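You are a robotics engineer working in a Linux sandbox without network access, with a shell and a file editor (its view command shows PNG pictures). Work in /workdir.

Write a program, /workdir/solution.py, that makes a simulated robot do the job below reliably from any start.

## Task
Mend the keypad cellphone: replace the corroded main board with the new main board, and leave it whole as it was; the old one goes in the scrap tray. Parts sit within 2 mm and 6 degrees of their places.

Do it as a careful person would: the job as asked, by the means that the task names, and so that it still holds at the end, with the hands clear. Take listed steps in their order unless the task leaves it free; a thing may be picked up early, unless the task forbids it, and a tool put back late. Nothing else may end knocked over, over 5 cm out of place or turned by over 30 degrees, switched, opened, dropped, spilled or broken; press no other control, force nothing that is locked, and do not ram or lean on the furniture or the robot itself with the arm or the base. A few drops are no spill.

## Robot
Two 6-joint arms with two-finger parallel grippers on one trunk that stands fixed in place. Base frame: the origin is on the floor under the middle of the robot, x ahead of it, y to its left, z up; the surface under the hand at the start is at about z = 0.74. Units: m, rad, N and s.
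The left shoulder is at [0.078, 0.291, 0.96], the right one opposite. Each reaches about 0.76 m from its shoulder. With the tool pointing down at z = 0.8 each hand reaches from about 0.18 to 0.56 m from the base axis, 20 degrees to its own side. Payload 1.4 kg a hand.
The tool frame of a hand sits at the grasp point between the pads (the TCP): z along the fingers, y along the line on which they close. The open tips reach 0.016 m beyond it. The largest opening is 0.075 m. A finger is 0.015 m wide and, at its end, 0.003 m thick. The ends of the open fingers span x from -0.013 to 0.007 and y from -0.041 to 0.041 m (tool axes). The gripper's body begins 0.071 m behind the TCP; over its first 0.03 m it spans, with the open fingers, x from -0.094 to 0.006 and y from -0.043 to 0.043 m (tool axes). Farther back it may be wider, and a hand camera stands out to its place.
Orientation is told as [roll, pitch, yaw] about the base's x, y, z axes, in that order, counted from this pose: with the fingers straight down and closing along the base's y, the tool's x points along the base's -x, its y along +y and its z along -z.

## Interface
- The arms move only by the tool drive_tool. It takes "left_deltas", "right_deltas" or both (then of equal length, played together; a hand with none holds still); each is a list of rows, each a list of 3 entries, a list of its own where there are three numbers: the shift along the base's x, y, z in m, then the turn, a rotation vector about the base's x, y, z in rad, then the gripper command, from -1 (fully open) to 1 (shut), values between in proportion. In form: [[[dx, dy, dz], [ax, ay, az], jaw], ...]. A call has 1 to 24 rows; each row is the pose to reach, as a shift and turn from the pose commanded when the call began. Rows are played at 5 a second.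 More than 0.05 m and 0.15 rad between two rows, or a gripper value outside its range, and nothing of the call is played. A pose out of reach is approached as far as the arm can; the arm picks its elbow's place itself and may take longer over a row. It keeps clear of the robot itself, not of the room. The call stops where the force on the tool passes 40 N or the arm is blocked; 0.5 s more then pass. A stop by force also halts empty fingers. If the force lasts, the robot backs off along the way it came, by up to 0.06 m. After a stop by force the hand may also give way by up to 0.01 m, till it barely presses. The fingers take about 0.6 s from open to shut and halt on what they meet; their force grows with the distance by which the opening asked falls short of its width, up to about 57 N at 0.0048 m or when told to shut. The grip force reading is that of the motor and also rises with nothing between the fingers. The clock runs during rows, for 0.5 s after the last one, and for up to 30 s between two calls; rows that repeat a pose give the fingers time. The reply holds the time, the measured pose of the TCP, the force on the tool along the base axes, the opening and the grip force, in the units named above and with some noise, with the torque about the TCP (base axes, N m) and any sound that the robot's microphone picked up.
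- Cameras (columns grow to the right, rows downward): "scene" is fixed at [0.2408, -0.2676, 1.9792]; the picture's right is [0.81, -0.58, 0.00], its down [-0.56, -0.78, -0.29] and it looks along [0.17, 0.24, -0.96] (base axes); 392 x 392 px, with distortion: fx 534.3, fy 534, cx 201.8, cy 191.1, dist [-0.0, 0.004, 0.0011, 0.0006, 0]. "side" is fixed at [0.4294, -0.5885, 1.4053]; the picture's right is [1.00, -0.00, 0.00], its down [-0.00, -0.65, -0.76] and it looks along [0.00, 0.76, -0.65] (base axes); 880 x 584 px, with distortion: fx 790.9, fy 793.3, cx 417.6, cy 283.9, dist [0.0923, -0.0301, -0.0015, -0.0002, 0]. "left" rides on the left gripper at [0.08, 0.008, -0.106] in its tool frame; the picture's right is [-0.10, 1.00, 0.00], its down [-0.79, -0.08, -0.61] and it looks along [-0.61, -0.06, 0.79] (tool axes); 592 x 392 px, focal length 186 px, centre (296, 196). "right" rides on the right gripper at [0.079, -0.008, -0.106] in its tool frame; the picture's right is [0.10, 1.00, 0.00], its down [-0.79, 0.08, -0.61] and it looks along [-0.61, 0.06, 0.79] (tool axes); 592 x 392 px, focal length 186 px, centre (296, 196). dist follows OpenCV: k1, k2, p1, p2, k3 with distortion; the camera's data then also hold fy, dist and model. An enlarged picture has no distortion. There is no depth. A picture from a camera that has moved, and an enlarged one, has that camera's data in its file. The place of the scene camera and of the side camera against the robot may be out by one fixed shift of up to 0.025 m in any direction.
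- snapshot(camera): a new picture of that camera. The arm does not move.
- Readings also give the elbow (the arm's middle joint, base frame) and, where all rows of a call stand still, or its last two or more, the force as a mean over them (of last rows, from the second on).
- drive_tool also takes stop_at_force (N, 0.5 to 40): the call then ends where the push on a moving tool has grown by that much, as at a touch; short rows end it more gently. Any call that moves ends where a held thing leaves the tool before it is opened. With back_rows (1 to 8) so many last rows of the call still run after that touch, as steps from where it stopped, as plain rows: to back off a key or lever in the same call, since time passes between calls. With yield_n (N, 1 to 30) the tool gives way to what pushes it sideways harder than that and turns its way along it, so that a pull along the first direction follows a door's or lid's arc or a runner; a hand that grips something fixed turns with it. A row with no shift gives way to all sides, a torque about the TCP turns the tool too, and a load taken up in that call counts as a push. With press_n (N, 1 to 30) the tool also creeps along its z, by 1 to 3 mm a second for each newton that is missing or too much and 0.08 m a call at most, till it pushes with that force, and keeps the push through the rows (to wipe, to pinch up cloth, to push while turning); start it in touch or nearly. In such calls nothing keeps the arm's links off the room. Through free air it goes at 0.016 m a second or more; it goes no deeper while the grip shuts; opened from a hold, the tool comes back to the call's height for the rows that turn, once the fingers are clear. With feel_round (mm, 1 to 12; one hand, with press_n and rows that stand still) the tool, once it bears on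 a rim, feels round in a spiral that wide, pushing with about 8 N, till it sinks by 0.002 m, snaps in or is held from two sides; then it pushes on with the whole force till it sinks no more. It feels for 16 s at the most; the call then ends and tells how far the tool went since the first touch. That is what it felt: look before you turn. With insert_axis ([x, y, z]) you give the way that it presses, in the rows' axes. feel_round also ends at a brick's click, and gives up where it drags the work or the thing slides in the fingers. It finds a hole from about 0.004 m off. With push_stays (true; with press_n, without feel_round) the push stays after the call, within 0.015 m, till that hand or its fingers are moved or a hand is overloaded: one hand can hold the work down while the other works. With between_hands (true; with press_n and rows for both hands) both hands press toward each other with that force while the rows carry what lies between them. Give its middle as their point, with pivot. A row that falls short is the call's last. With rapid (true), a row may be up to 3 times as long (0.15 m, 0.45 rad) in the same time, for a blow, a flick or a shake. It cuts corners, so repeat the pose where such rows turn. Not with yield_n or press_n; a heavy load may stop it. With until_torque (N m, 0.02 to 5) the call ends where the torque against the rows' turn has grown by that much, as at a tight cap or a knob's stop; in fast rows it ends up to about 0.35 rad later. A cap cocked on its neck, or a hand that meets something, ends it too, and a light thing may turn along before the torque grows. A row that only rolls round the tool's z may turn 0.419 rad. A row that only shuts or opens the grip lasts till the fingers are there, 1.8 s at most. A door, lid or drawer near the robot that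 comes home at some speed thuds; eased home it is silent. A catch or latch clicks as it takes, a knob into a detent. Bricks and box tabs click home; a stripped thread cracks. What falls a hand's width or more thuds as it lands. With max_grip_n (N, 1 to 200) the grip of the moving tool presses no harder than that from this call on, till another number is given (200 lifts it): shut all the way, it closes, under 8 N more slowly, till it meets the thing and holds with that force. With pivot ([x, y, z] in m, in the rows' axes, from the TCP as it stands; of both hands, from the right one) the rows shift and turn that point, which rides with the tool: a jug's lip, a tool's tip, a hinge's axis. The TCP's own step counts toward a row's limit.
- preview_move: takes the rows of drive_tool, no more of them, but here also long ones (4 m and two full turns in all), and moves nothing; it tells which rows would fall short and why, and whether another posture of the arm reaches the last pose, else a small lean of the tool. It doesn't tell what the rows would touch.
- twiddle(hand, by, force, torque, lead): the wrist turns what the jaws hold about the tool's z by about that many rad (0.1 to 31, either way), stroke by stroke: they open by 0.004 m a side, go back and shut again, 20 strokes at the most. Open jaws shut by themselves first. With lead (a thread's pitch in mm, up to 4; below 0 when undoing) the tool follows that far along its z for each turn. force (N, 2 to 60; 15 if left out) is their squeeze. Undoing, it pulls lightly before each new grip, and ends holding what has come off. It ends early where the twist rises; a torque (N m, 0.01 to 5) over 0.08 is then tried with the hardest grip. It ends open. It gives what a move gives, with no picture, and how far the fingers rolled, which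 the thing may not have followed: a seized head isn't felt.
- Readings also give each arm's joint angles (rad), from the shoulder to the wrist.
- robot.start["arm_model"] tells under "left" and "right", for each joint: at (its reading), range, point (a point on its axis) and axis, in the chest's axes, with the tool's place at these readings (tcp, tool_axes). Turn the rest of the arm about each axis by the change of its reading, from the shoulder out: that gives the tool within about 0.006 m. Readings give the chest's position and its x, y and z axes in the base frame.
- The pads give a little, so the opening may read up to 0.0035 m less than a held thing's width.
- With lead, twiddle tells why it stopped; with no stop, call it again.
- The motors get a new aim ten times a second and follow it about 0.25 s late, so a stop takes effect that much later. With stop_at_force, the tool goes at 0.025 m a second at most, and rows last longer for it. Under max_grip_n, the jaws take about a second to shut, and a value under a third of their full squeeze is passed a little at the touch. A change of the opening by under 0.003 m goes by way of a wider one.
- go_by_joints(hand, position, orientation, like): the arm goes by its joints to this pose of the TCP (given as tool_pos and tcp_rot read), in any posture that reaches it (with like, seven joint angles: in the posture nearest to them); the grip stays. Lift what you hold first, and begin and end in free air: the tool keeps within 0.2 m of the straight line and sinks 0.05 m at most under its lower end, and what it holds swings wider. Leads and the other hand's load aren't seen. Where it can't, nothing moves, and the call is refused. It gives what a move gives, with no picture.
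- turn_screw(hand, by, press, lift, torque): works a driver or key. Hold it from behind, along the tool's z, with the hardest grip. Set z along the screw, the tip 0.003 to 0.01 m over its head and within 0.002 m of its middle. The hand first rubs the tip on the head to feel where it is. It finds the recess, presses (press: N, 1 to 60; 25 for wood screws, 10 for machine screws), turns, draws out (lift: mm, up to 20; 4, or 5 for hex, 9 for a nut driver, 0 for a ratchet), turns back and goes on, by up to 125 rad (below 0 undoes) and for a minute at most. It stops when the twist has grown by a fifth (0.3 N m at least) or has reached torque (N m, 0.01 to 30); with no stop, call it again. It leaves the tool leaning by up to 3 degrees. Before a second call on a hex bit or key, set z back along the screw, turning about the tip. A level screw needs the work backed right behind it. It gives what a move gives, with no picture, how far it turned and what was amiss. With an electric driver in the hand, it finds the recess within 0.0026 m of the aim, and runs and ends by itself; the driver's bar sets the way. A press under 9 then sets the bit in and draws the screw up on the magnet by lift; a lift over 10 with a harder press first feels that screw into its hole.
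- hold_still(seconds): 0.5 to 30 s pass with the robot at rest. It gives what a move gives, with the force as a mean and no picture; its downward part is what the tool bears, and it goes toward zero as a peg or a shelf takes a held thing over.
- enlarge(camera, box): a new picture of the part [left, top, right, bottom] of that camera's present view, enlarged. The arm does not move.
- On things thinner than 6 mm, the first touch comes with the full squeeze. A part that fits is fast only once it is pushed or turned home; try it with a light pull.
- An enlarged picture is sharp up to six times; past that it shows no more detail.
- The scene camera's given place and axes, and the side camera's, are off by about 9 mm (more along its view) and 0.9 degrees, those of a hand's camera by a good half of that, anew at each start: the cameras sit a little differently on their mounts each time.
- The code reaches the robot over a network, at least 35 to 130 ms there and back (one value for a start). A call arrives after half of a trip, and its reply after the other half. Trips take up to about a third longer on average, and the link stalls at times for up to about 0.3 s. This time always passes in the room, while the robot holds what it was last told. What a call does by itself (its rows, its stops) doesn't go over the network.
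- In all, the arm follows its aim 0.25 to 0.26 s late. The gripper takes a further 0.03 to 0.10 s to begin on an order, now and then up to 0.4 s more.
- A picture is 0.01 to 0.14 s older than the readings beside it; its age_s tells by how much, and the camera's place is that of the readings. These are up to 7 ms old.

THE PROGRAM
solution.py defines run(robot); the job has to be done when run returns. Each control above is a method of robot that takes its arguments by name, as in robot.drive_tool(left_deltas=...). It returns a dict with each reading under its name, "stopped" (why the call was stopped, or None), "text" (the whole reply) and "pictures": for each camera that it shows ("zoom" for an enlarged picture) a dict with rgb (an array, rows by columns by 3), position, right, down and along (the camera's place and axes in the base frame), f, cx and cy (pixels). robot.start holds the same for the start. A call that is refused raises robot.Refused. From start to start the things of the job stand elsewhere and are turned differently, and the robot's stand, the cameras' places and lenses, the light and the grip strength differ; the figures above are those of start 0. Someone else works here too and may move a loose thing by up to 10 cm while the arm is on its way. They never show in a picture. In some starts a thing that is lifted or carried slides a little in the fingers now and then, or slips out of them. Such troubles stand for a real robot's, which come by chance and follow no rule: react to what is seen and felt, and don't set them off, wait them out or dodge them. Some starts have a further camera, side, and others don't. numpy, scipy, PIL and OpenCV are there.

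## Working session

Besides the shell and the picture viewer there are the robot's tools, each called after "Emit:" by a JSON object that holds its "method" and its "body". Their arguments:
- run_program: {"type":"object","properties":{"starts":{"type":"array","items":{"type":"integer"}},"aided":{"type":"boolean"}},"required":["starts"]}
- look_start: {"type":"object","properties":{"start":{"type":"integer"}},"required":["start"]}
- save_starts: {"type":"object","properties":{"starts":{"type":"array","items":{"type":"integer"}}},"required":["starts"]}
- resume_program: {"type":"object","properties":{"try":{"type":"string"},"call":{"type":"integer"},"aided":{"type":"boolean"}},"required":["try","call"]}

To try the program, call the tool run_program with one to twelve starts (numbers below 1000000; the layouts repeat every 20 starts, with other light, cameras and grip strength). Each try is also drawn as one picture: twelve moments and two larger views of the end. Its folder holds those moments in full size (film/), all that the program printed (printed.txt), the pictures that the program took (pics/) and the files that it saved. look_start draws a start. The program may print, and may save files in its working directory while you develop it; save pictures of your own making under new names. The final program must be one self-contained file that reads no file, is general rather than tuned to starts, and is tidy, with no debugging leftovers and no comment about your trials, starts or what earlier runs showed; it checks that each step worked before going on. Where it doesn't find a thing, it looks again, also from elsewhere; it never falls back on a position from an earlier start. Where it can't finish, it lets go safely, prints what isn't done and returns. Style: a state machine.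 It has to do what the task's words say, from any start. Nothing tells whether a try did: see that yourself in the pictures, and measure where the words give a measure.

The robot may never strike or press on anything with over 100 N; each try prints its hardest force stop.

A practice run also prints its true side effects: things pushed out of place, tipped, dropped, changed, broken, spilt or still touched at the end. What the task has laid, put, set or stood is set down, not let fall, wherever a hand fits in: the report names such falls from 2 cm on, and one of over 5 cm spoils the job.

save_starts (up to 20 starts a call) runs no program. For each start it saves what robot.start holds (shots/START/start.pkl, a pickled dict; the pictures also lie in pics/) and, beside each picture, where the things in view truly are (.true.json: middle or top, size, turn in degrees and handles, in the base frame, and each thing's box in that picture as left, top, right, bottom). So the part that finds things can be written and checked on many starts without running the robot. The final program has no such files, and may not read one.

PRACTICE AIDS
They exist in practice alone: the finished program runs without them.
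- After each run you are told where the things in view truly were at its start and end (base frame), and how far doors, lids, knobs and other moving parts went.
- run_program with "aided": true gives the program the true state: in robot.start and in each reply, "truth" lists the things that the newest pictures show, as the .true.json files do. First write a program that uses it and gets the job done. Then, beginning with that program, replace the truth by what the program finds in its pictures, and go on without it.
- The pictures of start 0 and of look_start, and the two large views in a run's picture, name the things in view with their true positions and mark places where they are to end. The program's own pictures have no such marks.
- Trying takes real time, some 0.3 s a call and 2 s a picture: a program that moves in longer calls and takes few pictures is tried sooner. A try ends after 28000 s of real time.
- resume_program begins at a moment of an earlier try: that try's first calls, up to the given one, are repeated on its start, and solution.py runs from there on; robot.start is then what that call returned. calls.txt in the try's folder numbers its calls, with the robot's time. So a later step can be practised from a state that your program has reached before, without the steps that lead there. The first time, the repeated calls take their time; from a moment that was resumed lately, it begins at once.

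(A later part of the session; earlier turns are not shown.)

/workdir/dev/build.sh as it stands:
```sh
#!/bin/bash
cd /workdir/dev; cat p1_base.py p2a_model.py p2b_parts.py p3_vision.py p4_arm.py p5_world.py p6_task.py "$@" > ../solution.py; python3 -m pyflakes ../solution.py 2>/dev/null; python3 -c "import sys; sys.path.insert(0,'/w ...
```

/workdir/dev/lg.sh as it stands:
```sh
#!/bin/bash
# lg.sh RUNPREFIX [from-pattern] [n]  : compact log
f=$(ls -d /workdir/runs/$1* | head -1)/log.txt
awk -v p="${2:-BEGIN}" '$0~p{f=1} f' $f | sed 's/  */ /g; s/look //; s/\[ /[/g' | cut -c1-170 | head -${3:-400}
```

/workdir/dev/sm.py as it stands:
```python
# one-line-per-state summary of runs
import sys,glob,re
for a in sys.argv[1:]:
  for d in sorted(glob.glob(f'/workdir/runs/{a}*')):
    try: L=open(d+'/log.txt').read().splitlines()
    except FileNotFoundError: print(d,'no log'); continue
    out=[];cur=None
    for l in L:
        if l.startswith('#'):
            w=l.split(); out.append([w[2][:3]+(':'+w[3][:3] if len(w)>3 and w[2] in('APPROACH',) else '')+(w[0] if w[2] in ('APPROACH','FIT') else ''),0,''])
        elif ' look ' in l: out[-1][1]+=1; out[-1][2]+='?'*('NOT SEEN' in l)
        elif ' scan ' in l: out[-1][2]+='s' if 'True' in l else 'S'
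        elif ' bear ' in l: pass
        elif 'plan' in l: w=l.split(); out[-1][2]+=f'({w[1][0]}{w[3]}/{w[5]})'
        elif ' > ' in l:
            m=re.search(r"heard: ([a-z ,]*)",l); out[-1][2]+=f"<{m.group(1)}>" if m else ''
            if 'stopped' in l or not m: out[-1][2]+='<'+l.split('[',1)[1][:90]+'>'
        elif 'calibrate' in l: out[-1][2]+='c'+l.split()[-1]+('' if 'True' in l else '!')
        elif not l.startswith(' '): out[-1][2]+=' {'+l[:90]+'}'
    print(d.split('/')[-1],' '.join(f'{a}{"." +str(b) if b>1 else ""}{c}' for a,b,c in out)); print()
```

Emit:
{"method": "run_program", "body": {"starts": [210,211,212,213,214,215,216,217,218,219], "aided": false}}

```text
start 210: the program ran to its end; ended at 336 s after 328 calls; force stops 0; side effects: none; picture: runs/038_start210/film.png
truly, at the start (base frame, m): new main board middle [0.528, -0.015, 0.76], turned -45.0 degrees; front shell middle [0.432, 0.08, 0.771], turned -45.0 degrees; orange back cover middle [0.432, 0.08, 0.78], turned -45.0 degrees; scrap top [0.612, -0.1, 0.752], turned -45.0 degrees; phone holder middle [0.432, 0.08, 0.758], turned -45.0 degrees; repair board middle [0.418, 0.066, 0.748], turned -45.0 degrees; repair leaflet middle [0.581, 0.276, 0.873], turned -49.0 degrees; scrap tray middle [0.612, -0.1, 0.76], turned -45.0 degrees
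truly, at the end (base frame, m): new main board middle [0.432, 0.08, 0.776], turned -45.0 degrees; keypad phone battery middle [0.416, 0.064, 0.779], turned -45.0 degrees; loudspeaker middle [0.464, 0.112, 0.78], turned -45.0 degrees; front shell middle [0.432, 0.08, 0.771], turned -45.0 degrees; inner frame middle [0.432, 0.08, 0.778], turned -45.0 degrees; orange back cover middle [0.432, 0.08, 0.78], turned -45.0 degrees; corroded main board middle [0.613, -0.102, 0.756], turned -46.0 degrees; scrap top [0.612, -0.1, 0.752], turned -45.0 degrees; repair leaflet middle [0.581, 0.276, 0.873], turned -49.0 degrees; phone holder middle [0.432, 0.08, 0.758], turned -45.0 degrees; repair board middle [0.418, 0.066, 0.748], turned -45.0 degrees
The phone has its new main board and is closed; the corroded board is in the scrap tray.

start 211: the program ran to its end; ended at 346 s after 319 calls; force stops 0; side effects: none; picture: runs/038_start211/film.png
truly, at the start (base frame, m): new main board middle [0.563, 0.091, 0.76], turned -45.0 degrees; front shell middle [0.467, 0.186, 0.771], turned -45.0 degrees; orange back cover middle [0.467, 0.186, 0.78], turned -45.0 degrees; scrap top [0.637, 0.028, 0.752], turned -53.0 degrees; phone holder middle [0.467, 0.186, 0.758], turned -45.0 degrees; repair board middle [0.453, 0.172, 0.748], turned -45.0 degrees; repair leaflet middle [0.628, 0.364, 0.873], turned -48.0 degrees; scrap tray middle [0.637, 0.028, 0.76], turned -53.0 degrees
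truly, at the end (base frame, m): new main board middle [0.467, 0.186, 0.776], turned -45.0 degrees; keypad phone battery middle [0.451, 0.17, 0.779], turned -45.0 degrees; loudspeaker middle [0.499, 0.218, 0.78], turned -45.0 degrees; front shell middle [0.468, 0.186, 0.771], turned -45.0 degrees; inner frame middle [0.468, 0.186, 0.778], turned -45.0 degrees; orange back cover middle [0.468, 0.186, 0.78], turned -45.0 degrees; corroded main board middle [0.633, 0.027, 0.756], turned -53.0 degrees; scrap top [0.637, 0.028, 0.752], turned -53.0 degrees; phone holder middle [0.468, 0.186, 0.758], turned -45.0 degrees; repair board middle [0.453, 0.172, 0.748], turned -45.0 degrees; repair leaflet middle [0.628, 0.364, 0.873], turned -48.0 degrees
The phone has its new main board and is closed; the corroded board is in the scrap tray.

start 212: the program ran to its end; ended at 358 s after 333 calls; force stops 0; side effects: none; picture: runs/038_start212/film.png
truly, at the start (base frame, m): new main board middle [0.598, -0.015, 0.76], turned -45.0 degrees; front shell middle [0.503, 0.08, 0.771], turned -45.0 degrees; orange back cover middle [0.503, 0.08, 0.78], turned -45.0 degrees; scrap top [0.683, -0.1, 0.752], turned -45.0 degrees; phone holder middle [0.503, 0.08, 0.758], turned -45.0 degrees; repair board middle [0.489, 0.066, 0.748], turned -45.0 degrees; repair leaflet middle [0.671, 0.249, 0.873], turned -42.0 degrees; scrap tray middle [0.683, -0.1, 0.76], turned -45.0 degrees
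truly, at the end (base frame, m): new main board middle [0.503, 0.08, 0.776], turned -45.0 degrees; keypad phone battery middle [0.487, 0.064, 0.779], turned -45.0 degrees; loudspeaker middle [0.535, 0.112, 0.78], turned -45.0 degrees; front shell middle [0.503, 0.08, 0.771], turned -45.0 degrees; inner frame middle [0.503, 0.08, 0.778], turned -45.0 degrees; orange back cover middle [0.503, 0.08, 0.78], turned -45.0 degrees; corroded main board middle [0.679, -0.105, 0.756], turned -45.0 degrees; scrap top [0.683, -0.1, 0.752], turned -45.0 degrees; phone holder middle [0.503, 0.08, 0.758], turned -45.0 degrees; repair board middle [0.489, 0.066, 0.748], turned -45.0 degrees
The phone has its new main board and is closed; the corroded board is in the scrap tray.

start 213: the program ran to its end; ended at 354 s after 335 calls; force stops 0; side effects: none; picture: runs/038_start213/film.png
truly, at the start (base frame, m): new main board middle [0.563, 0.02, 0.76], turned -45.0 degrees; front shell middle [0.467, 0.115, 0.771], turned -45.0 degrees; orange back cover middle [0.467, 0.115, 0.78], turned -45.0 degrees; scrap top [0.648, -0.065, 0.752], turned -45.0 degrees; phone holder middle [0.467, 0.115, 0.758], turned -45.0 degrees; repair board middle [0.453, 0.101, 0.748], turned -45.0 degrees; repair leaflet middle [0.635, 0.288, 0.873], turned -43.0 degrees; scrap tray middle [0.648, -0.065, 0.76], turned -45.0 degrees
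truly, at the end (base frame, m): new main board middle [0.467, 0.116, 0.776], turned -45.0 degrees; keypad phone battery middle [0.451, 0.099, 0.779], turned -44.0 degrees; loudspeaker middle [0.499, 0.147, 0.78], turned -45.0 degrees; front shell middle [0.467, 0.116, 0.771], turned -45.0 degrees; inner frame middle [0.467, 0.116, 0.778], turned -45.0 degrees; orange back cover middle [0.467, 0.116, 0.78], turned -45.0 degrees; corroded main board middle [0.646, -0.067, 0.756], turned -45.0 degrees; scrap top [0.648, -0.065, 0.752], turned -45.0 degrees; phone holder middle [0.467, 0.116, 0.758], turned -45.0 degrees; repair board middle [0.453, 0.101, 0.748], turned -45.0 degrees; repair leaflet middle [0.635, 0.288, 0.873], turned -43.0 degrees
reach: the new main board is lost from sight
The phone has its new main board and is closed; the corroded board is in the scrap tray.

start 214: the program ran to its end; ended at 328 s after 318 calls; force stops 0; side effects: none; picture: runs/038_start214/film.png
truly, at the start (base frame, m): new main board middle [0.528, -0.016, 0.76], turned -45.0 degrees; front shell middle [0.432, 0.08, 0.771], turned -45.0 degrees; orange back cover middle [0.432, 0.08, 0.78], turned -45.0 degrees; scrap top [0.612, -0.1, 0.752], turned -45.0 degrees; phone holder middle [0.432, 0.08, 0.758], turned -45.0 degrees; repair board middle [0.418, 0.066, 0.748], turned -45.0 degrees; repair leaflet middle [0.602, 0.248, 0.873], turned -43.0 degrees; scrap tray middle [0.612, -0.1, 0.76], turned -45.0 degrees
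truly, at the end (base frame, m): new main board middle [0.432, 0.08, 0.776], turned -45.0 degrees; keypad phone battery middle [0.416, 0.064, 0.779], turned -45.0 degrees; loudspeaker middle [0.463, 0.112, 0.78], turned -45.0 degrees; front shell middle [0.432, 0.08, 0.771], turned -45.0 degrees; inner frame middle [0.432, 0.08, 0.778], turned -45.0 degrees; orange back cover middle [0.432, 0.08, 0.78], turned -45.0 degrees; corroded main board middle [0.608, -0.101, 0.756], turned -45.0 degrees; scrap top [0.612, -0.1, 0.752], turned -45.0 degrees; phone holder middle [0.432, 0.08, 0.758], turned -45.0 degrees; repair board middle [0.418, 0.066, 0.748], turned -45.0 degrees; repair leaflet middle [0.602, 0.248, 0.873], turned -43.0 degrees
The phone has its new main board and is closed; the corroded board is in the scrap tray.

start 215: the program ran to its end; ended at 323 s after 315 calls; force stops 0; side effects: none; picture: runs/038_start215/film.png
truly, at the start (base frame, m): new main board middle [0.563, -0.051, 0.76], turned -45.0 degrees; front shell middle [0.467, 0.045, 0.771], turned -45.0 degrees; orange back cover middle [0.467, 0.045, 0.78], turned -45.0 degrees; scrap top [0.648, -0.136, 0.752], turned -45.0 degrees; phone holder middle [0.467, 0.045, 0.758], turned -45.0 degrees; repair board middle [0.453, 0.03, 0.748], turned -45.0 degrees; repair leaflet middle [0.622, 0.22, 0.873], turned -47.0 degrees; scrap tray middle [0.648, -0.136, 0.76], turned -45.0 degrees
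truly, at the end (base frame, m): new main board middle [0.467, 0.045, 0.776], turned -45.0 degrees; keypad phone battery middle [0.451, 0.028, 0.779], turned -45.0 degrees; loudspeaker middle [0.499, 0.076, 0.78], turned -45.0 degrees; front shell middle [0.468, 0.044, 0.771], turned -45.0 degrees; inner frame middle [0.468, 0.044, 0.778], turned -45.0 degrees; orange back cover middle [0.468, 0.044, 0.78], turned -45.0 degrees; corroded main board middle [0.643, -0.137, 0.756], turned -45.0 degrees; scrap top [0.648, -0.136, 0.752], turned -45.0 degrees; repair leaflet middle [0.622, 0.22, 0.873], turned -47.0 degrees; phone holder middle [0.468, 0.044, 0.758], turned -45.0 degrees; repair board middle [0.453, 0.03, 0.748], turned -45.0 degrees
The phone has its new main board and is closed; the corroded board is in the scrap tray.

start 216: the program ran to its end; ended at 323 s after 310 calls; force stops 0; side effects: none; picture: runs/038_start216/film.png
truly, at the start (base frame, m): new main board middle [0.563, 0.091, 0.76], turned -45.0 degrees; front shell middle [0.467, 0.186, 0.771], turned -45.0 degrees; orange back cover middle [0.467, 0.186, 0.78], turned -45.0 degrees; scrap top [0.648, 0.006, 0.752], turned -45.0 degrees; phone holder middle [0.467, 0.186, 0.758], turned -45.0 degrees; repair board middle [0.453, 0.172, 0.748], turned -45.0 degrees; repair leaflet middle [0.642, 0.351, 0.873], turned -44.0 degrees; scrap tray middle [0.648, 0.006, 0.76], turned -45.0 degrees
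truly, at the end (base frame, m): new main board middle [0.467, 0.186, 0.776], turned -45.0 degrees; keypad phone battery middle [0.451, 0.17, 0.779], turned -45.0 degrees; loudspeaker middle [0.499, 0.218, 0.78], turned -45.0 degrees; front shell middle [0.468, 0.186, 0.771], turned -45.0 degrees; inner frame middle [0.468, 0.186, 0.778], turned -45.0 degrees; orange back cover middle [0.468, 0.186, 0.78], turned -45.0 degrees; corroded main board middle [0.661, -0.002, 0.756], turned -41.0 degrees; scrap top [0.648, 0.006, 0.752], turned -45.0 degrees; phone holder middle [0.468, 0.186, 0.758], turned -45.0 degrees; repair board middle [0.453, 0.172, 0.748], turned -45.0 degrees; repair leaflet middle [0.642, 0.351, 0.873], turned -44.0 degrees
The phone has its new main board and is closed; the corroded board is in the scrap tray.

start 217: the program ran to its end; ended at 340 s after 320 calls; force stops 0; side effects: none; picture: runs/038_start217/film.png
truly, at the start (base frame, m): new main board middle [0.528, -0.016, 0.76], turned -45.0 degrees; front shell middle [0.432, 0.08, 0.771], turned -45.0 degrees; orange back cover middle [0.432, 0.08, 0.78], turned -45.0 degrees; scrap top [0.612, -0.1, 0.752], turned -45.0 degrees; repair leaflet middle [0.597, 0.246, 0.873], turned -43.0 degrees; phone holder middle [0.432, 0.08, 0.758], turned -45.0 degrees; repair board middle [0.418, 0.066, 0.748], turned -45.0 degrees; scrap tray middle [0.612, -0.1, 0.76], turned -45.0 degrees
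truly, at the end (base frame, m): new main board middle [0.432, 0.08, 0.776], turned -45.0 degrees; keypad phone battery middle [0.416, 0.064, 0.779], turned -45.0 degrees; loudspeaker middle [0.464, 0.112, 0.78], turned -45.0 degrees; front shell middle [0.432, 0.08, 0.771], turned -45.0 degrees; inner frame middle [0.432, 0.08, 0.778], turned -45.0 degrees; orange back cover middle [0.432, 0.08, 0.78], turned -45.0 degrees; corroded main board middle [0.611, -0.104, 0.756], turned -45.0 degrees; scrap top [0.612, -0.1, 0.752], turned -45.0 degrees; phone holder middle [0.432, 0.08, 0.758], turned -45.0 degrees; repair board middle [0.418, 0.066, 0.748], turned -45.0 degrees; repair leaflet middle [0.597, 0.246, 0.873], turned -43.0 degrees
The phone has its new main board and is closed; the corroded board is in the scrap tray.

start 218: the program ran to its end; ended at 315 s after 311 calls; force stops 0; side effects: none; picture: runs/038_start218/film.png
truly, at the start (base frame, m): new main board middle [0.492, 0.02, 0.76], turned -45.0 degrees; front shell middle [0.397, 0.115, 0.771], turned -45.0 degrees; orange back cover middle [0.397, 0.115, 0.78], turned -45.0 degrees; scrap top [0.577, -0.065, 0.752], turned -45.0 degrees; phone holder middle [0.397, 0.115, 0.758], turned -45.0 degrees; repair board middle [0.383, 0.101, 0.748], turned -45.0 degrees; repair leaflet middle [0.554, 0.296, 0.873], turned -43.0 degrees; scrap tray middle [0.577, -0.065, 0.76], turned -45.0 degrees
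truly, at the end (base frame, m): new main board middle [0.396, 0.115, 0.776], turned -45.0 degrees; keypad phone battery middle [0.38, 0.099, 0.779], turned -45.0 degrees; loudspeaker middle [0.428, 0.147, 0.78], turned -45.0 degrees; front shell middle [0.397, 0.115, 0.771], turned -45.0 degrees; inner frame middle [0.397, 0.115, 0.778], turned -45.0 degrees; orange back cover middle [0.397, 0.115, 0.78], turned -45.0 degrees; corroded main board middle [0.576, -0.068, 0.756], turned -45.0 degrees; scrap top [0.577, -0.065, 0.752], turned -45.0 degrees; phone holder middle [0.397, 0.115, 0.758], turned -45.0 degrees; repair leaflet middle [0.554, 0.296, 0.873], turned -43.0 degrees; repair board middle [0.383, 0.101, 0.748], turned -45.0 degrees
The phone has its new main board and is closed; the corroded board is in the scrap tray.

start 219: the program ran to its end; ended at 335 s after 317 calls; force stops 0; side effects: none; picture: runs/038_start219/film.png
truly, at the start (base frame, m): new main board middle [0.492, 0.02, 0.76], turned -45.0 degrees; front shell middle [0.397, 0.115, 0.771], turned -45.0 degrees; orange back cover middle [0.397, 0.115, 0.78], turned -45.0 degrees; scrap top [0.577, -0.065, 0.752], turned -45.0 degrees; phone holder middle [0.397, 0.115, 0.758], turned -45.0 degrees; repair leaflet middle [0.564, 0.275, 0.873], turned -46.0 degrees; repair board middle [0.383, 0.101, 0.748], turned -45.0 degrees; scrap tray middle [0.577, -0.065, 0.76], turned -45.0 degrees
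truly, at the end (base frame, m): new main board middle [0.397, 0.115, 0.776], turned -45.0 degrees; keypad phone battery middle [0.381, 0.099, 0.779], turned -45.0 degrees; loudspeaker middle [0.428, 0.147, 0.78], turned -45.0 degrees; front shell middle [0.397, 0.115, 0.771], turned -45.0 degrees; inner frame middle [0.397, 0.115, 0.778], turned -45.0 degrees; orange back cover middle [0.397, 0.115, 0.78], turned -45.0 degrees; corroded main board middle [0.573, -0.067, 0.756], turned -45.0 degrees; scrap top [0.577, -0.065, 0.752], turned -45.0 degrees; phone holder middle [0.397, 0.115, 0.758], turned -45.0 degrees; repair board middle [0.383, 0.101, 0.748], turned -45.0 degrees; repair leaflet middle [0.564, 0.275, 0.873], turned -46.0 degrees
The phone has its new main board and is closed; the corroded board is in the scrap tray.
```

View /workdir/runs/038_start213/film.png

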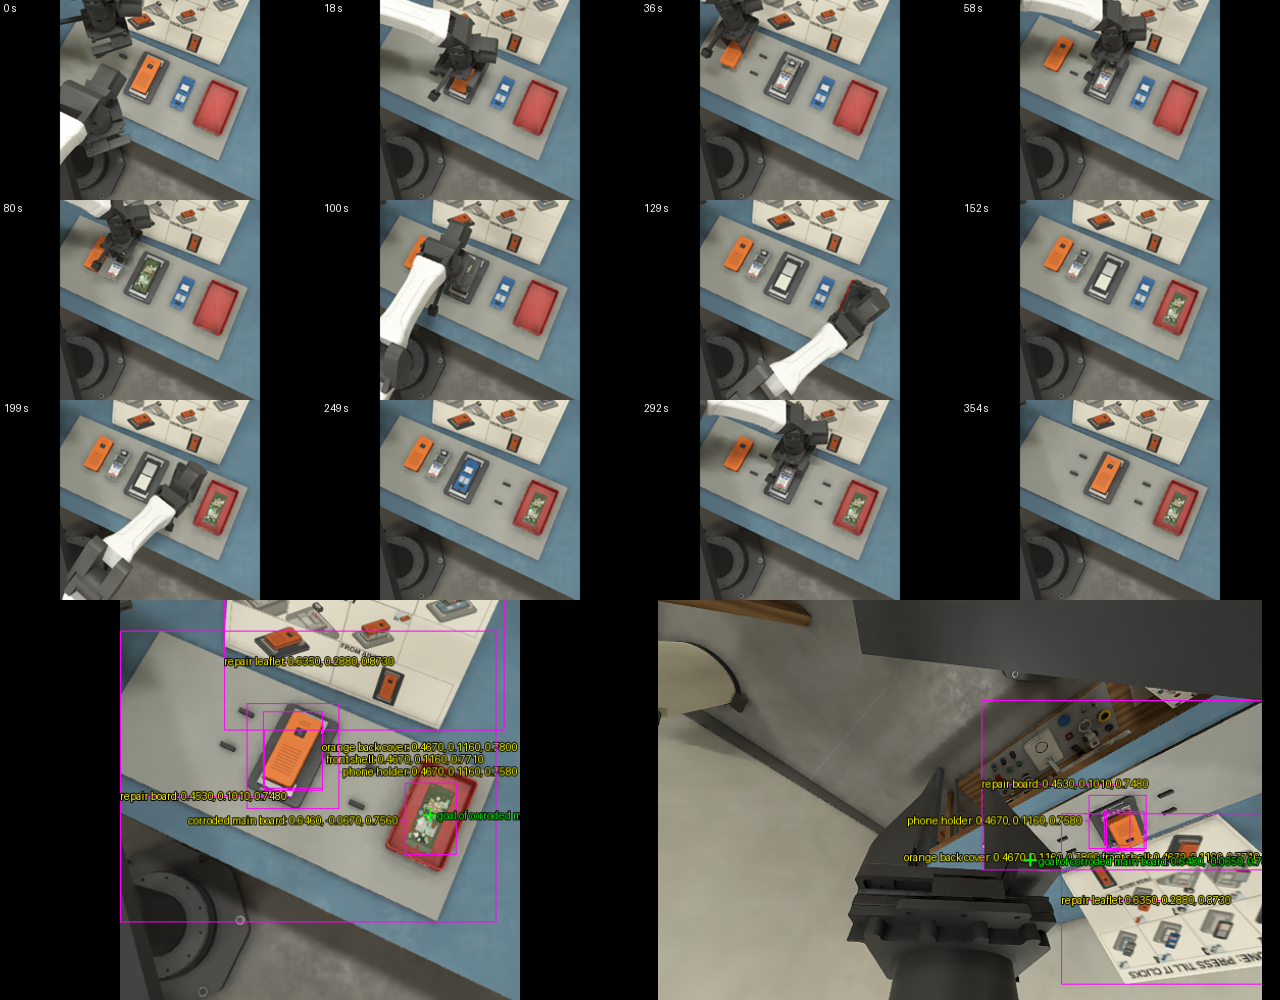

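View /workdir/runs/038_start216/film.png

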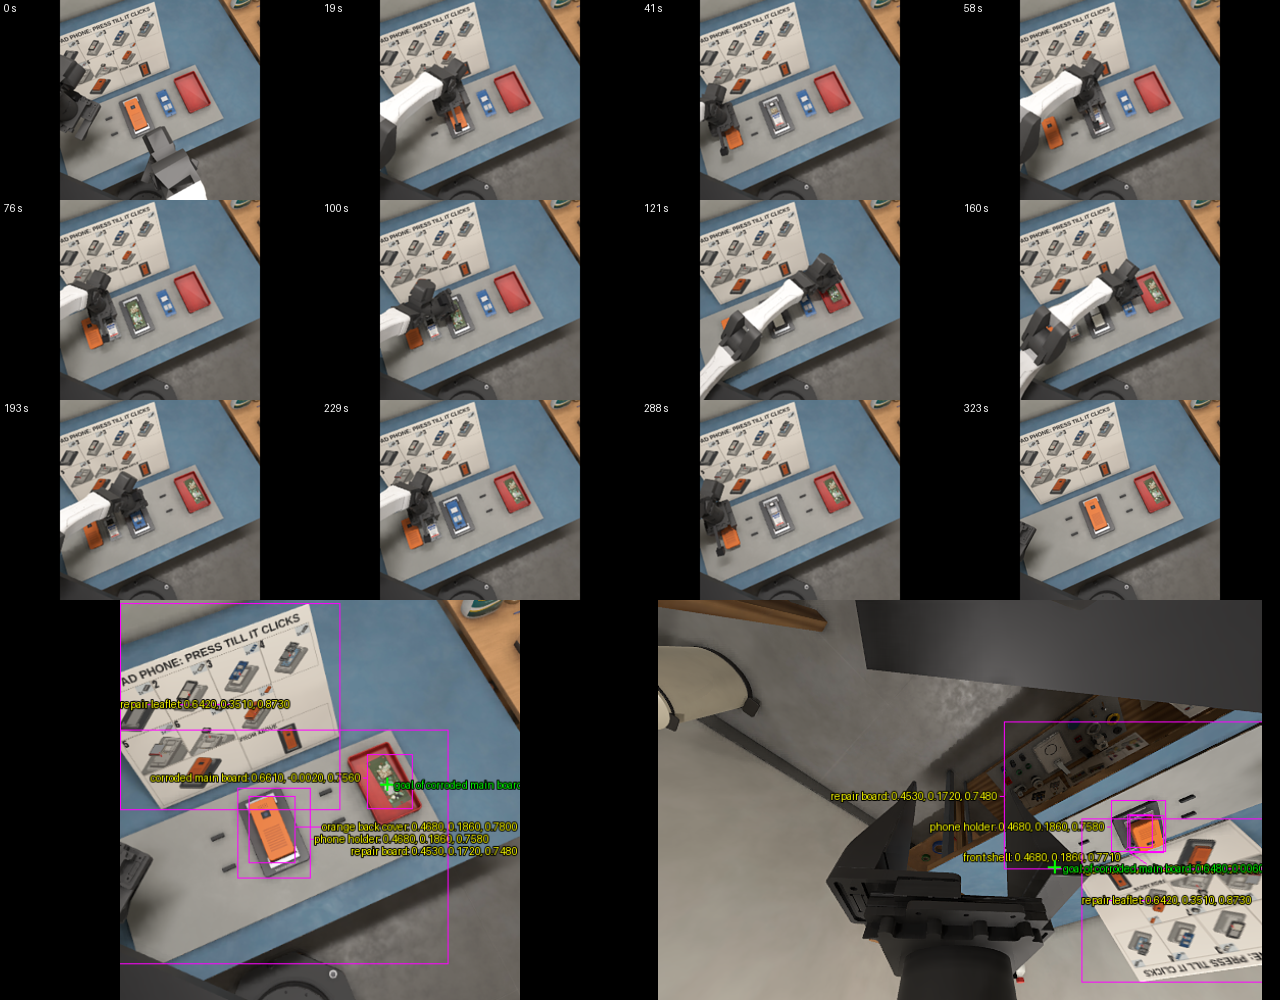

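```bash
cd /workdir/runs; head -c 600 038_start216/calls.txt; echo; ls 038_start216/pics | head -5; ls 038_start216/pics | wc -l; cat /workdir/dev/mont.py
```

```text
1 1.6 s drive_tool
2 4.8 s drive_tool
3 4.9 s snapshot
4 4.9 s enlarge
5 6.2 s snapshot
6 6.3 s enlarge
7 7.3 s enlarge
8 8.2 s enlarge
9 8.7 s enlarge
10 12.1 s enlarge
11 15.4 s drive_tool
12 16.2 s drive_tool
13 16.2 s enlarge
14 16.6 s snapshot
15 16.7 s enlarge
16 18.6 s drive_tool
17 18.7 s enlarge
18 20.6 s drive_tool
19 21.8 s drive_tool
20 21.8 s enlarge
21 23.2 s drive_tool
22 23.3 s enlarge
23 24.4 s drive_tool
24 25.1 s drive_tool
25 25.9 s drive_tool
26 26.6 s drive_tool
27 26.7 s enlarge
28 27.7 s drive_tool
29 27.7 s enlarge
30 28.7 s drive_tool
31 30.1 s drive_tool
32 30.1 s en
000_left.json
000_left.png
000_right.json
000_right.png
000_scene.json
264
import sys,glob,os
from PIL import Image,ImageDraw
# usage: mont.py run cols names...
run=sys.argv[1]
if run=='last': d=sorted(glob.glob('/workdir/runs/*'))[-1]
else: d=glob.glob(f'/workdir/runs/{int(run):03d}_*')[0]
cols=int(sys.argv[2]); fs=[]
allf=sorted(glob.glob(d+'/pics/*.png'))
for n in sys.argv[3:]:
    if n=='all': fs+=[f for f in allf if '/000_' not in f]
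    elif '-' in n and n[0].isdigit():
        a,b=map(int,n.split('-')); fs+=[f for f in allf if a<=int(os.path.basename(f)[:3])<=b]
    elif n.isdigit(): fs+=glob.glob(d+f'/pics/{int(n):03d}_*.png')
    else: fs+=sorted(glob.glob(d+'/'+n))
w,h=int(os.environ.get('W',592)),int(os.environ.get('H',392))
rows=(len(fs)+cols-1)//cols
M=Image.new('RGB',(cols*w,rows*h))
for i,f in enumerate(fs):
    im=Image.open(f).convert('RGB'); s=min(w/im.width,h/im.height); im=im.resize((int(im.width*s),int(im.height*s)),Image.LANCZOS)
    ImageDraw.Draw(im).text((3,3),os.path.basename(f),fill=(255,255,0))
    M.paste(im,((i%cols)*w,(i//cols)*h))
M.save('/workdir/pics/m.png'); print(M.size)
```

```bash
cd /workdir/runs; awk '$2>150 && $2<215' 038_start213/calls.txt | awk '{printf "%s:%s:%s ",$1,$2,substr($4,1,2)}'; echo; awk '{if($4=="snapshot"||$4=="enlarge"){n++; if($2>150&&$2<215) printf "%d@%s ",n,$2}}' 038_start213/calls.txt; echo; awk '{if($4=="snapshot"||$4=="enlarge"){n++; if($2>100&&$2<150) printf "%d@%s ",n,$2}}' 038_start216/calls.txt; ls 038_start213/pics | sed -n 9,16p
```

```text
145:152.3:dr 146:152.4:en 147:153.3:en 148:153.8:en 149:157.3:en 150:164.2:dr 151:165.1:dr 152:165.1:en 153:165.2:sn 154:167.8:dr 155:168.9:dr 156:169.7:dr 157:169.7:en 158:169.8:sn 159:171.7:dr 160:172.4:dr 161:173.2:dr 162:174.0:dr 163:174.0:en 164:174.1:sn 165:176.1:dr 166:176.8:dr 167:176.9:en 168:177.0:sn 169:178.9:dr 170:180.2:dr 171:181.0:dr 172:188.5:dr 173:193.3:dr 174:194.1:dr 175:194.1:en 176:194.2:sn 177:197.2:dr 178:199.0:dr 179:199.1:en 180:199.1:sn 181:202.5:dr 182:203.3:dr 183:203.3:en 184:203.4:sn 185:206.0:dr 186:206.1:en 187:206.1:sn 188:209.1:dr 189:210.4:dr 190:210.5:en 191:210.6:sn 192:214.6:dr 
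44@152.4 45@153.3 46@153.8 47@157.3 48@165.1 49@165.2 50@169.7 51@169.8 52@174.0 53@174.1 54@176.9 55@177.0 56@194.1 57@194.2 58@199.1 59@199.1 60@203.3 61@203.4 62@206.1 63@206.1 64@210.5 65@210.6 
34@101.4 35@103.8 36@106.7 37@110.7 38@115.1 39@120.5 40@120.9 41@122.2 42@139.1 43@140.0 44@140.5 45@144.1 004_scene.json
004_scene.png
005_zoom.json
005_zoom.png
006_side.json
006_side.png
007_zoom.json
007_zoom.png
```

```bash
cd /workdir/dev; ls ../runs/038_start213/pics | grep png | sed -n 48,64p | tr '\n' ' '; sed -i 's/glob.glob(f.\/workdir\/runs\/{int(run):03d}_\*.)\[0\]/glob.glob(f"\/workdir\/runs\/{run}*")[0]/' mont.py; W=444 H=294 python3 mont.py 038_start213 3 51-59
```

```text
170_zoom.png 171_zoom.png 172_zoom.png 173_zoom.png 177_zoom.png 178_left.png 182_zoom.png 183_left.png 189_zoom.png 190_left.png 193_zoom.png 194_left.png 202_zoom.png 203_right.png 207_zoom.png 208_right.png 211_zoom.png Traceback (most recent call last):
    fh = fp.fileno()
         ^^^^^^^^^
AttributeError: '_idat' object has no attribute 'fileno'

During handling of the above exception, another exception occurred:

Traceback (most recent call last):
  File "/workdir/dev/mont.py", line 22, in <module>
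    M.save('/workdir/pics/m.png'); print(M.size)
    ~~~~~~^^^^^^^^^^^^^^^^^^^^^^^
ValueError: cannot write empty image
```

```bash
cd /workdir/dev; W=592 H=392 python3 mont.py 038_start213 2 177-194
```

```text
(1184, 1568)
```

View /workdir/pics/m.png

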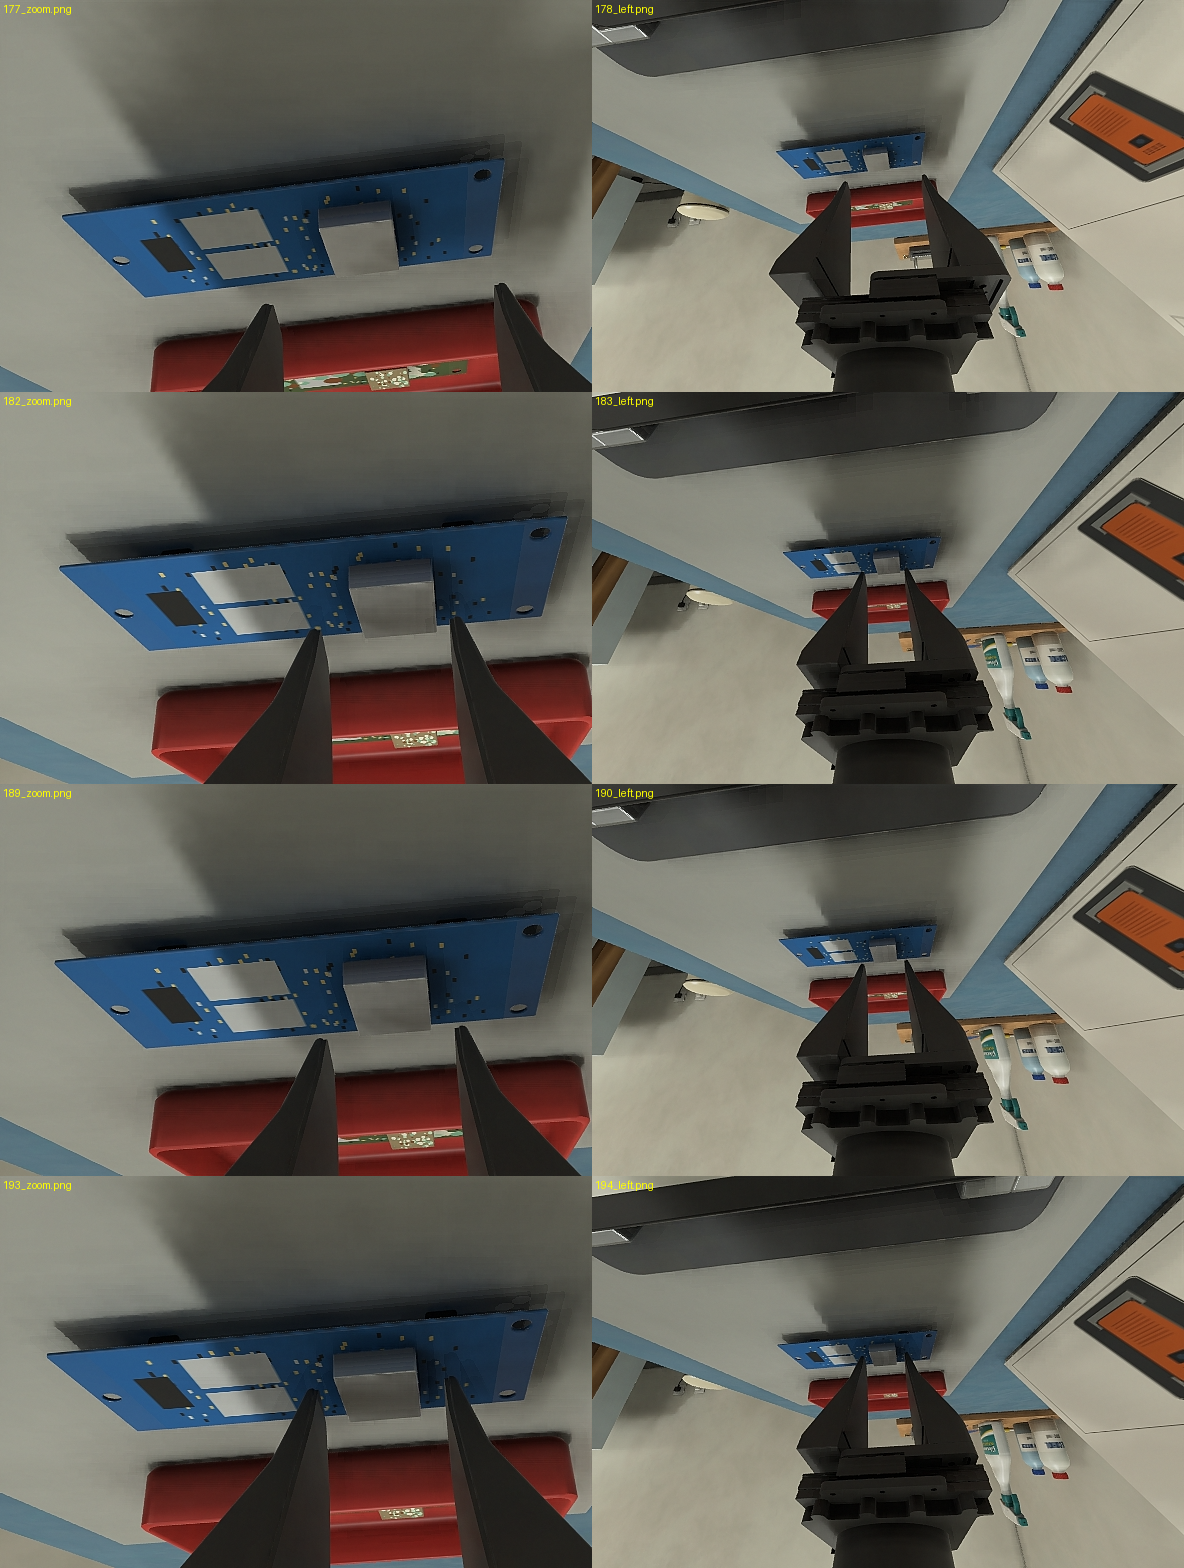

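```bash
cd /workdir/dev; cp ../solution.py v8/solution.py; ./build.sh dbg.py
```

```text
(no output)
```

Emit:
{"method": "run_program", "body": {"starts": [213,216], "aided": true}}

```text
start 213: the program ran to its end; ended at 348 s after 330 calls; force stops 0; side effects: none; picture: runs/039_start213/film.png
truly, at the start (base frame, m): new main board middle [0.563, 0.02, 0.76], turned -45.0 degrees; front shell middle [0.467, 0.115, 0.771], turned -45.0 degrees; orange back cover middle [0.467, 0.115, 0.78], turned -45.0 degrees; scrap top [0.648, -0.065, 0.752], turned -45.0 degrees; phone holder middle [0.467, 0.115, 0.758], turned -45.0 degrees; repair board middle [0.453, 0.101, 0.748], turned -45.0 degrees; repair leaflet middle [0.635, 0.288, 0.873], turned -43.0 degrees; scrap tray middle [0.648, -0.065, 0.76], turned -45.0 degrees
truly, at the end (base frame, m): new main board middle [0.467, 0.116, 0.776], turned -45.0 degrees; keypad phone battery middle [0.451, 0.099, 0.779], turned -45.0 degrees; loudspeaker middle [0.499, 0.147, 0.78], turned -45.0 degrees; front shell middle [0.467, 0.115, 0.771], turned -45.0 degrees; inner frame middle [0.467, 0.115, 0.778], turned -45.0 degrees; orange back cover middle [0.467, 0.115, 0.78], turned -44.0 degrees; corroded main board middle [0.643, -0.065, 0.756], turned -45.0 degrees; scrap top [0.648, -0.065, 0.752], turned -45.0 degrees; phone holder middle [0.467, 0.115, 0.758], turned -45.0 degrees; repair board middle [0.453, 0.101, 0.748], turned -45.0 degrees; repair leaflet middle [0.635, 0.288, 0.873], turned -43.0 degrees
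reach: the new main board is lost from sight
The phone has its new main board and is closed; the corroded

start 216: the program ran to its end; ended at 373 s after 334 calls; force stops 0; side effects: none; picture: runs/039_start216/film.png
truly, at the start (base frame, m): new main board middle [0.563, 0.091, 0.76], turned -45.0 degrees; front shell middle [0.467, 0.186, 0.771], turned -45.0 degrees; orange back cover middle [0.467, 0.186, 0.78], turned -45.0 degrees; scrap top [0.648, 0.006, 0.752], turned -45.0 degrees; phone holder middle [0.467, 0.186, 0.758], turned -45.0 degrees; repair board middle [0.453, 0.172, 0.748], turned -45.0 degrees; repair leaflet middle [0.642, 0.351, 0.873], turned -44.0 degrees; scrap tray middle [0.648, 0.006, 0.76], turned -45.0 degrees
truly, at the end (base frame, m): new main board middle [0.467, 0.186, 0.776], turned -45.0 degrees; keypad phone battery middle [0.451, 0.17, 0.779], turned -45.0 degrees; loudspeaker middle [0.499, 0.218, 0.78], turned -45.0 degrees; front shell middle [0.467, 0.186, 0.771], turned -45.0 degrees; inner frame middle [0.467, 0.186, 0.778], turned -45.0 degrees; orange back cover middle [0.467, 0.186, 0.78], turned -45.0 degrees; corroded main board middle [0.645, -0.001, 0.756], turned -45.0 degrees; scrap top [0.648, 0.006, 0.752], turned -45.0 degrees; phone holder middle [0.467, 0.186, 0.758], turned -45.0 degrees; repair board middle [0.453, 0.172, 0.748], turned -45.0 degrees; repair leaflet middle [0.642, 0.351, 0.873], turned -44.0 degrees
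The phone has its new main board and is closed; the corroded
```

```bash
cd /workdir/dev; grep -n -B12 -A14 "lost from sight" ../runs/039_start213/log.txt | sed 's/  */ /g; s/look //; s/\[ /[/g' | cut -c1-170; python3 sm.py 039_start216; cat rp.py; cat mg.py
```

```text
55-#119 t=129 SET_DOWN old scrap
56-#129 t=140 RELEASE old scrap
57-#133 t=143 INSPECT_TRAY old scrap
58- #137 scan scene tray True 0.86/140 [256.2 1.3 0. 0. 0. -0.2]
59- #139 scan scene old True 0.90/140 [252.7 -3.2 4.6 -0.2 0.6 0.1]
60-#139 t=150 APPROACH new fit
61- plan left yaw 0 pitch 30 room [0.27, 0.98] 12 0.0
62- #143 new b1.00/76 p0.86/204 [138.5 -8.2 15. -2.3 -0.4 -0.7] tool [-5. 25.3 30.2] lag -0 Fz 1.0 
63-#143 t=161 REACH new fit
64- #148 new b0.91/66 p0.81/183 [138.5 -7.2 15.7 -2.3 -0.4 -0.6] tool [1.1 18.1 15.8] lag -3 Fz 0.0 
65- #151 new b0.96/76 p0.80/173 [138.2 -7.3 14.9 -2.4 -0.3 -0.6] tool [1. 17. 9.3] lag -4 Fz 1.1 
66- #154 new b0.97/86 p0.19/32 [138.2 -7.3 14.9 -2.4 -0.3 -0.6] tool [-1.8 24.7 -1.6] lag -4 Fz 0.4 NOT SEEN
67:reach: the new main board is lost from sight
68-#154 t=169 RECOVER new fit
69-#157 t=173 APPROACH new fit
70- plan right yaw 90 pitch 39 room [0.29, 0.39] 12 0.0
71- #162 new b0.61/160 p0.83/202 [136.4 1.7 7.3 -0.1 -0.1 0.3] tool [0.3 6.9 46.3] lag 2 Fz 1.1 
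72-#162 t=185 REACH new fit
73- #167 new b0.72/158 p0.80/185 [137.4 0.4 8.3 -0.1 -0.2 0.4] tool [0.8 18.9 16.5] lag 1 Fz 1.2 
74- #171 new b0.68/137 p0.79/172 [137.8 0.2 8.4 -0.1 -0.2 0.5] tool [-0.5 18.2 9.4] lag -1 Fz 0.9 
75- #174 new b0.65/125 p0.80/166 [138.2 -0.3 8.5 -0.1 -0.2 0.4] tool [-0.5 18.3 5.8] lag -2 Fz 0.0 
76-#174 t=196 GRIP new fit
77- #178 new b0.64/122 p0.83/141 [137.8 0.6 8.7 -0.1 -0.8 0.3] tool [0.1 18.6 5.9] lag -4 Fz 1.1 
78-#178 t=199 CARRY new fit
79- #183 new b0.65/149 p0.82/141 [133.3 3.9 36.3 -0.2 0.3 0. ] tool [-0.5 18.8 5.7] lag 10 Fz -2.2 
80- #186 new b0.67/229 p0.81/139 [70.8 0.5 41.4 -0.1 -0.1 0.1] tool [0. 18.6 5.9] lag 8 Fz -1.2 
81- #186 below []
039_start216 BEG SEEs SEEs APP:cov#10(l90/0)c0.91/104 REA.4 GRI CAR.2<pop> SET REL APP:fra#49(l90/0) REA.3 GRI CAR.2<pop> SET REL APP:old#83(l0/45)s REA.3 GRI CAR.3s SET REL INSss APP:new#129(l0/24) REA.4 GRI CAR.3 FIT#161.9 SET.20 REL APP:new#223(l90/0) APP:fra#226(l90/0) REA.3 GRI CAR.3 FIT#258.3 SET.2 PRE<snap> REL APP:fra#273(l90/0) APP:cov#276(l90/0) REA.3 GRI CAR.3 FIT#308.4 SET.3 PRE<snap> REL APP:cov#327(l90/0) FINss {The phone has its new main board and is closed; the corroded board is in the scrap tray.}

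# replay helpers: R=Run(n); R.show([(call,'old'),...])
from vt import *
import pickle
FULL=FRAME.carrying([(BATTERY,np.array([0,-23.2,2.7])),(SPEAKER,np.array([0,45,2.7]))])
MOD=dict(bench=BENCH,reg=BENCH,cover=COVER,frame=FULL,bare=FRAME,old=OLD,new=NEW,tray=TRAY,bat=BATTERY,spk=SPEAKER)
class Run:
    def __init__(s,n):
        s.d=rd(n); s.rec=pickle.load(open(s.d+'/rec.pkl','rb'))
        s.files=[f[:-4] for f in sorted(glob.glob(s.d+'/pics/*.png'),key=lambda f:int(os.path.basename(f).split('_')[0])) if '/000_' not in f]
    def get(s,n,m): return [r for r in s.rec if r['n']==n and r['model']==m][-1]
    def pics(s,r): return [Picture(shot(s.files[q]),g) for q,g in r['pics']]
    def screen(s,r,M=MOD): return Screen(r['hulls'],[(p,M[m]) for p,m in r['things']])
    def again(s,r,M=MOD): return locate(s.pics(r),M[r['model']],r['guesses'],s.screen(r,M),*r['args'])
    def im(s,n,ms,k=1.35,wide=False,redo=False):
        im=None
        for m in ms.split():
            r=s.get(n,m); p=sorted(s.pics(r),key=lambda p:p.f*(1 if wide else -1))[0]
            pose=r['pose']
            if redo: f=s.again(r); pose=f.pose; print(n,m,round(f.support,2),f.count)
            a=draw(p,[(MOD[m],pose)],s.screen(r),k)
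            if im is None: im=a; base=draw(p,[],None,k)
            else: d=(a!=base).any(2); im[d]=a[d]
        cv2.putText(im,f'#{n}',(4,16),0,.5,(0,255,255),1); return im
if __name__=='__main__':
    R=Run(int(sys.argv[1]) if sys.argv[1].isdigit() else sys.argv[1])
    save([R.im(int(a.split(':')[0]),a.split(':')[1].replace(',',' '),float(os.environ.get('K',1.35)),'w' in a.split(':')[2:],'r' in a.split(':')[2:]) for a in sys.argv[2:]],int(os.environ.get('C',2)))
# margins of the fits per state and part
import glob,re,sys,collections,numpy as np
S=collections.defaultdict(list); C=[]
for a in sys.argv[1:]:
  for d in sorted(glob.glob(f'/workdir/runs/{a}*')):
    state=''; seen=collections.defaultdict(lambda:9)
    for l in open(d+'/log.txt'):
        if l.startswith('#'): w=l.split(); state=w[2][:3]; pur=w[4] if len(w)>4 else ''
        m=re.search(r'look (\w+) b([\d.]+)/(\d+) p([\d.]+)/(\d+)',l)
        if m: k=(m[1],pur,state); seen[k]=min(seen[k],float(m[4])); 
        if m and int(m[3]): k=('bench',pur,''); seen[k]=min(seen[k],float(m[2]))
        m=re.search(r'scan (\w+) (\w+) \w+ ([\d.]+)',l)
        if m: k=(m[2],m[1],'scan'); seen[k]=min(seen[k],float(m[3]))
        m=re.search(r'calibrate (\w+) .* ([\d.]+)/',l)
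        if m: k=('cal',m[1],''); seen[k]=min(seen[k],float(m[2]))
    for k,v in seen.items(): S[k].append((v,d.split('start')[-1]))
for k in sorted(S):
    v=sorted(S[k]); 
    if v[0][0]<0.78: print(*k,len(v),'med',np.median([a for a,b in v]).round(2),' '.join(f'{a}({b})' for a,b in v[:3]))
```

```bash
cd /workdir/dev; awk '$2>114 && $2<146' ../runs/038_start216/calls.txt | awk '{printf "%s:%s:%s ",$1,$2,substr($4,1,2)}'; echo; ls ../runs/038_start216/pics | grep png | sort -n | sed -n 36,50p | tr '\n' ' '; ./lg.sh 039_start216 "APPROACH old" 32
```

```text
109:114.3:dr 110:115.0:dr 111:115.1:en 112:120.5:dr 113:120.5:en 114:120.9:en 115:122.2:en 116:123.3:dr 117:124.1:dr 118:125.6:dr 119:126.6:dr 120:127.4:dr 121:128.2:dr 122:128.9:dr 123:129.9:dr 124:130.8:dr 125:132.0:dr 126:132.9:dr 127:133.9:dr 128:139.1:dr 129:139.1:en 130:140.0:en 131:140.5:en 132:144.1:en 
110_zoom.png 111_zoom.png 115_zoom.png 117_zoom.png 121_zoom.png 124_zoom.png 129_zoom.png 132_zoom.png 133_zoom.png 134_zoom.png 150_zoom.png 151_zoom.png 152_zoom.png 153_zoom.png 157_zoom.png #83 t=84 APPROACH old scrap
 plan left yaw 0 pitch 45 room [0.82, 0.11] 12 0.0
 #87 old b0.72/126 p0.69/101 [-4.2 -2.5 3.5 -0.4 0.2 -0.3] tool [-0.1 24.7 33.1] lag -1 Fz 2.2 
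 #89 scan left old True 0.79/117 [-4.3 -2. 27.7 -0.4 0.1 -0.3]
#89 t=96 REACH old scrap
 #92 old b0.67/109 p0.73/108 [-4.1 -2.7 2.9 -0.5 0.1 -0.6] tool [-1.5 18.5 17.1] lag 1 Fz 1.5 
 #94 old b0.69/106 p0.65/91 [-4.1 -3.3 2.7 -0.2 0.1 0.2] tool [0.7 17.3 9.3] lag 0 Fz 0.8 
 #97 old b0.68/105 p0.71/97 [-3.3 -3.2 2.2 -0.3 -0. -0.1] tool [-0.4 19.3 6.1] lag -1 Fz 0.7 
#97 t=110 GRIP old scrap
 #100 old b0.69/105 p0.67/82 [-3.3 -2.4 2.3 -0.5 0.1 -1. ] tool [-0.1 17.7 6.1] lag -3 Fz 1.8 
#100 t=114 CARRY old scrap
 #104 old b0.63/180 p0.73/89 [-0.6 -1.1 11.2 -0.3 0. -0.4] tool [-1. 17.9 6.3] lag 6 Fz -4.1 
 #106 old b0.59/171 p0.73/89 [-0.4 0.5 16.2 0.3 0. -0.2] tool [-1.1 18. 6.3] lag 5 Fz -2.5 
 #108 old b0.00/0 p0.80/98 [256.7 1.8 41.5 0.5 -0.1 1.5] tool [0. 18.1 6.1] lag 4 Fz 0.2 
 #110 scan left tray True 0.95/80 [259.1 -6.1 0. 0. 0. -0.2]
#110 t=127 SET_DOWN old scrap
#120 t=137 RELEASE old scrap
#123 t=140 INSPECT_TRAY old scrap
 #127 scan scene tray True 0.78/99 [261.7 7.1 0. 0. 0. 1.6]
 #129 scan scene old True 0.89/139 [258.6 -6.9 3.1 -0.2 1.5 -0.2]
#129 t=146 APPROACH new fit
 plan left yaw 0 pitch 24 room [0.24, 0.91] 12 0.0
 #133 new b0.83/74 p0.84/204 [136.3 -2. 6.3 -0.5 0.1 -0. ] tool [-1.7 21.5 36.3] lag 1 Fz 0.8 
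#133 t=158 REACH new fit
 #137 new b0.90/83 p0.78/175 [136. -0.1 7.4 -0.1 0.8 -0.1] tool [-0.6 20.4 17.4] lag -1 Fz 0.2 
 #140 new b0.88/77 p0.81/180 [136.2 -0.2 7.3 -0.2 0.8 -0. ] tool [0.4 18. 15.4] lag -1 Fz 0.2 
 #143 new b0.97/94 p0.80/171 [136. 0. 7.4 -0.1 0.9 -0. ] tool [0.7 17. 8.5] lag -2 Fz 0.3 
 #146 new b0.95/97 p0.78/159 [136.1 0.1 7.3 -0.1 0.8 -0.1] tool [0.4 16.9 4.4] lag -2 Fz 1.8 
#146 t=165 GRIP new fit
 #150 new b0.94/91 p0.80/150 [136.9 0.3 7.4 -0.1 0.8 -0.3] tool [1.1 18. 4.4] lag -4 Fz 2.7 
#150 t=168 CARRY new fit
 #155 new b0.85/74 p0.82/153 [136.5 -0.2 39.5 -0.2 -0.3 -0.3] tool [1.1 18. 4.4] lag 11 Fz -0.3 
```

```bash
cd /workdir/dev; W=592 H=392 python3 mont.py 038_start216 2 129-134 151-153
```

```text
(1184, 1568)
```

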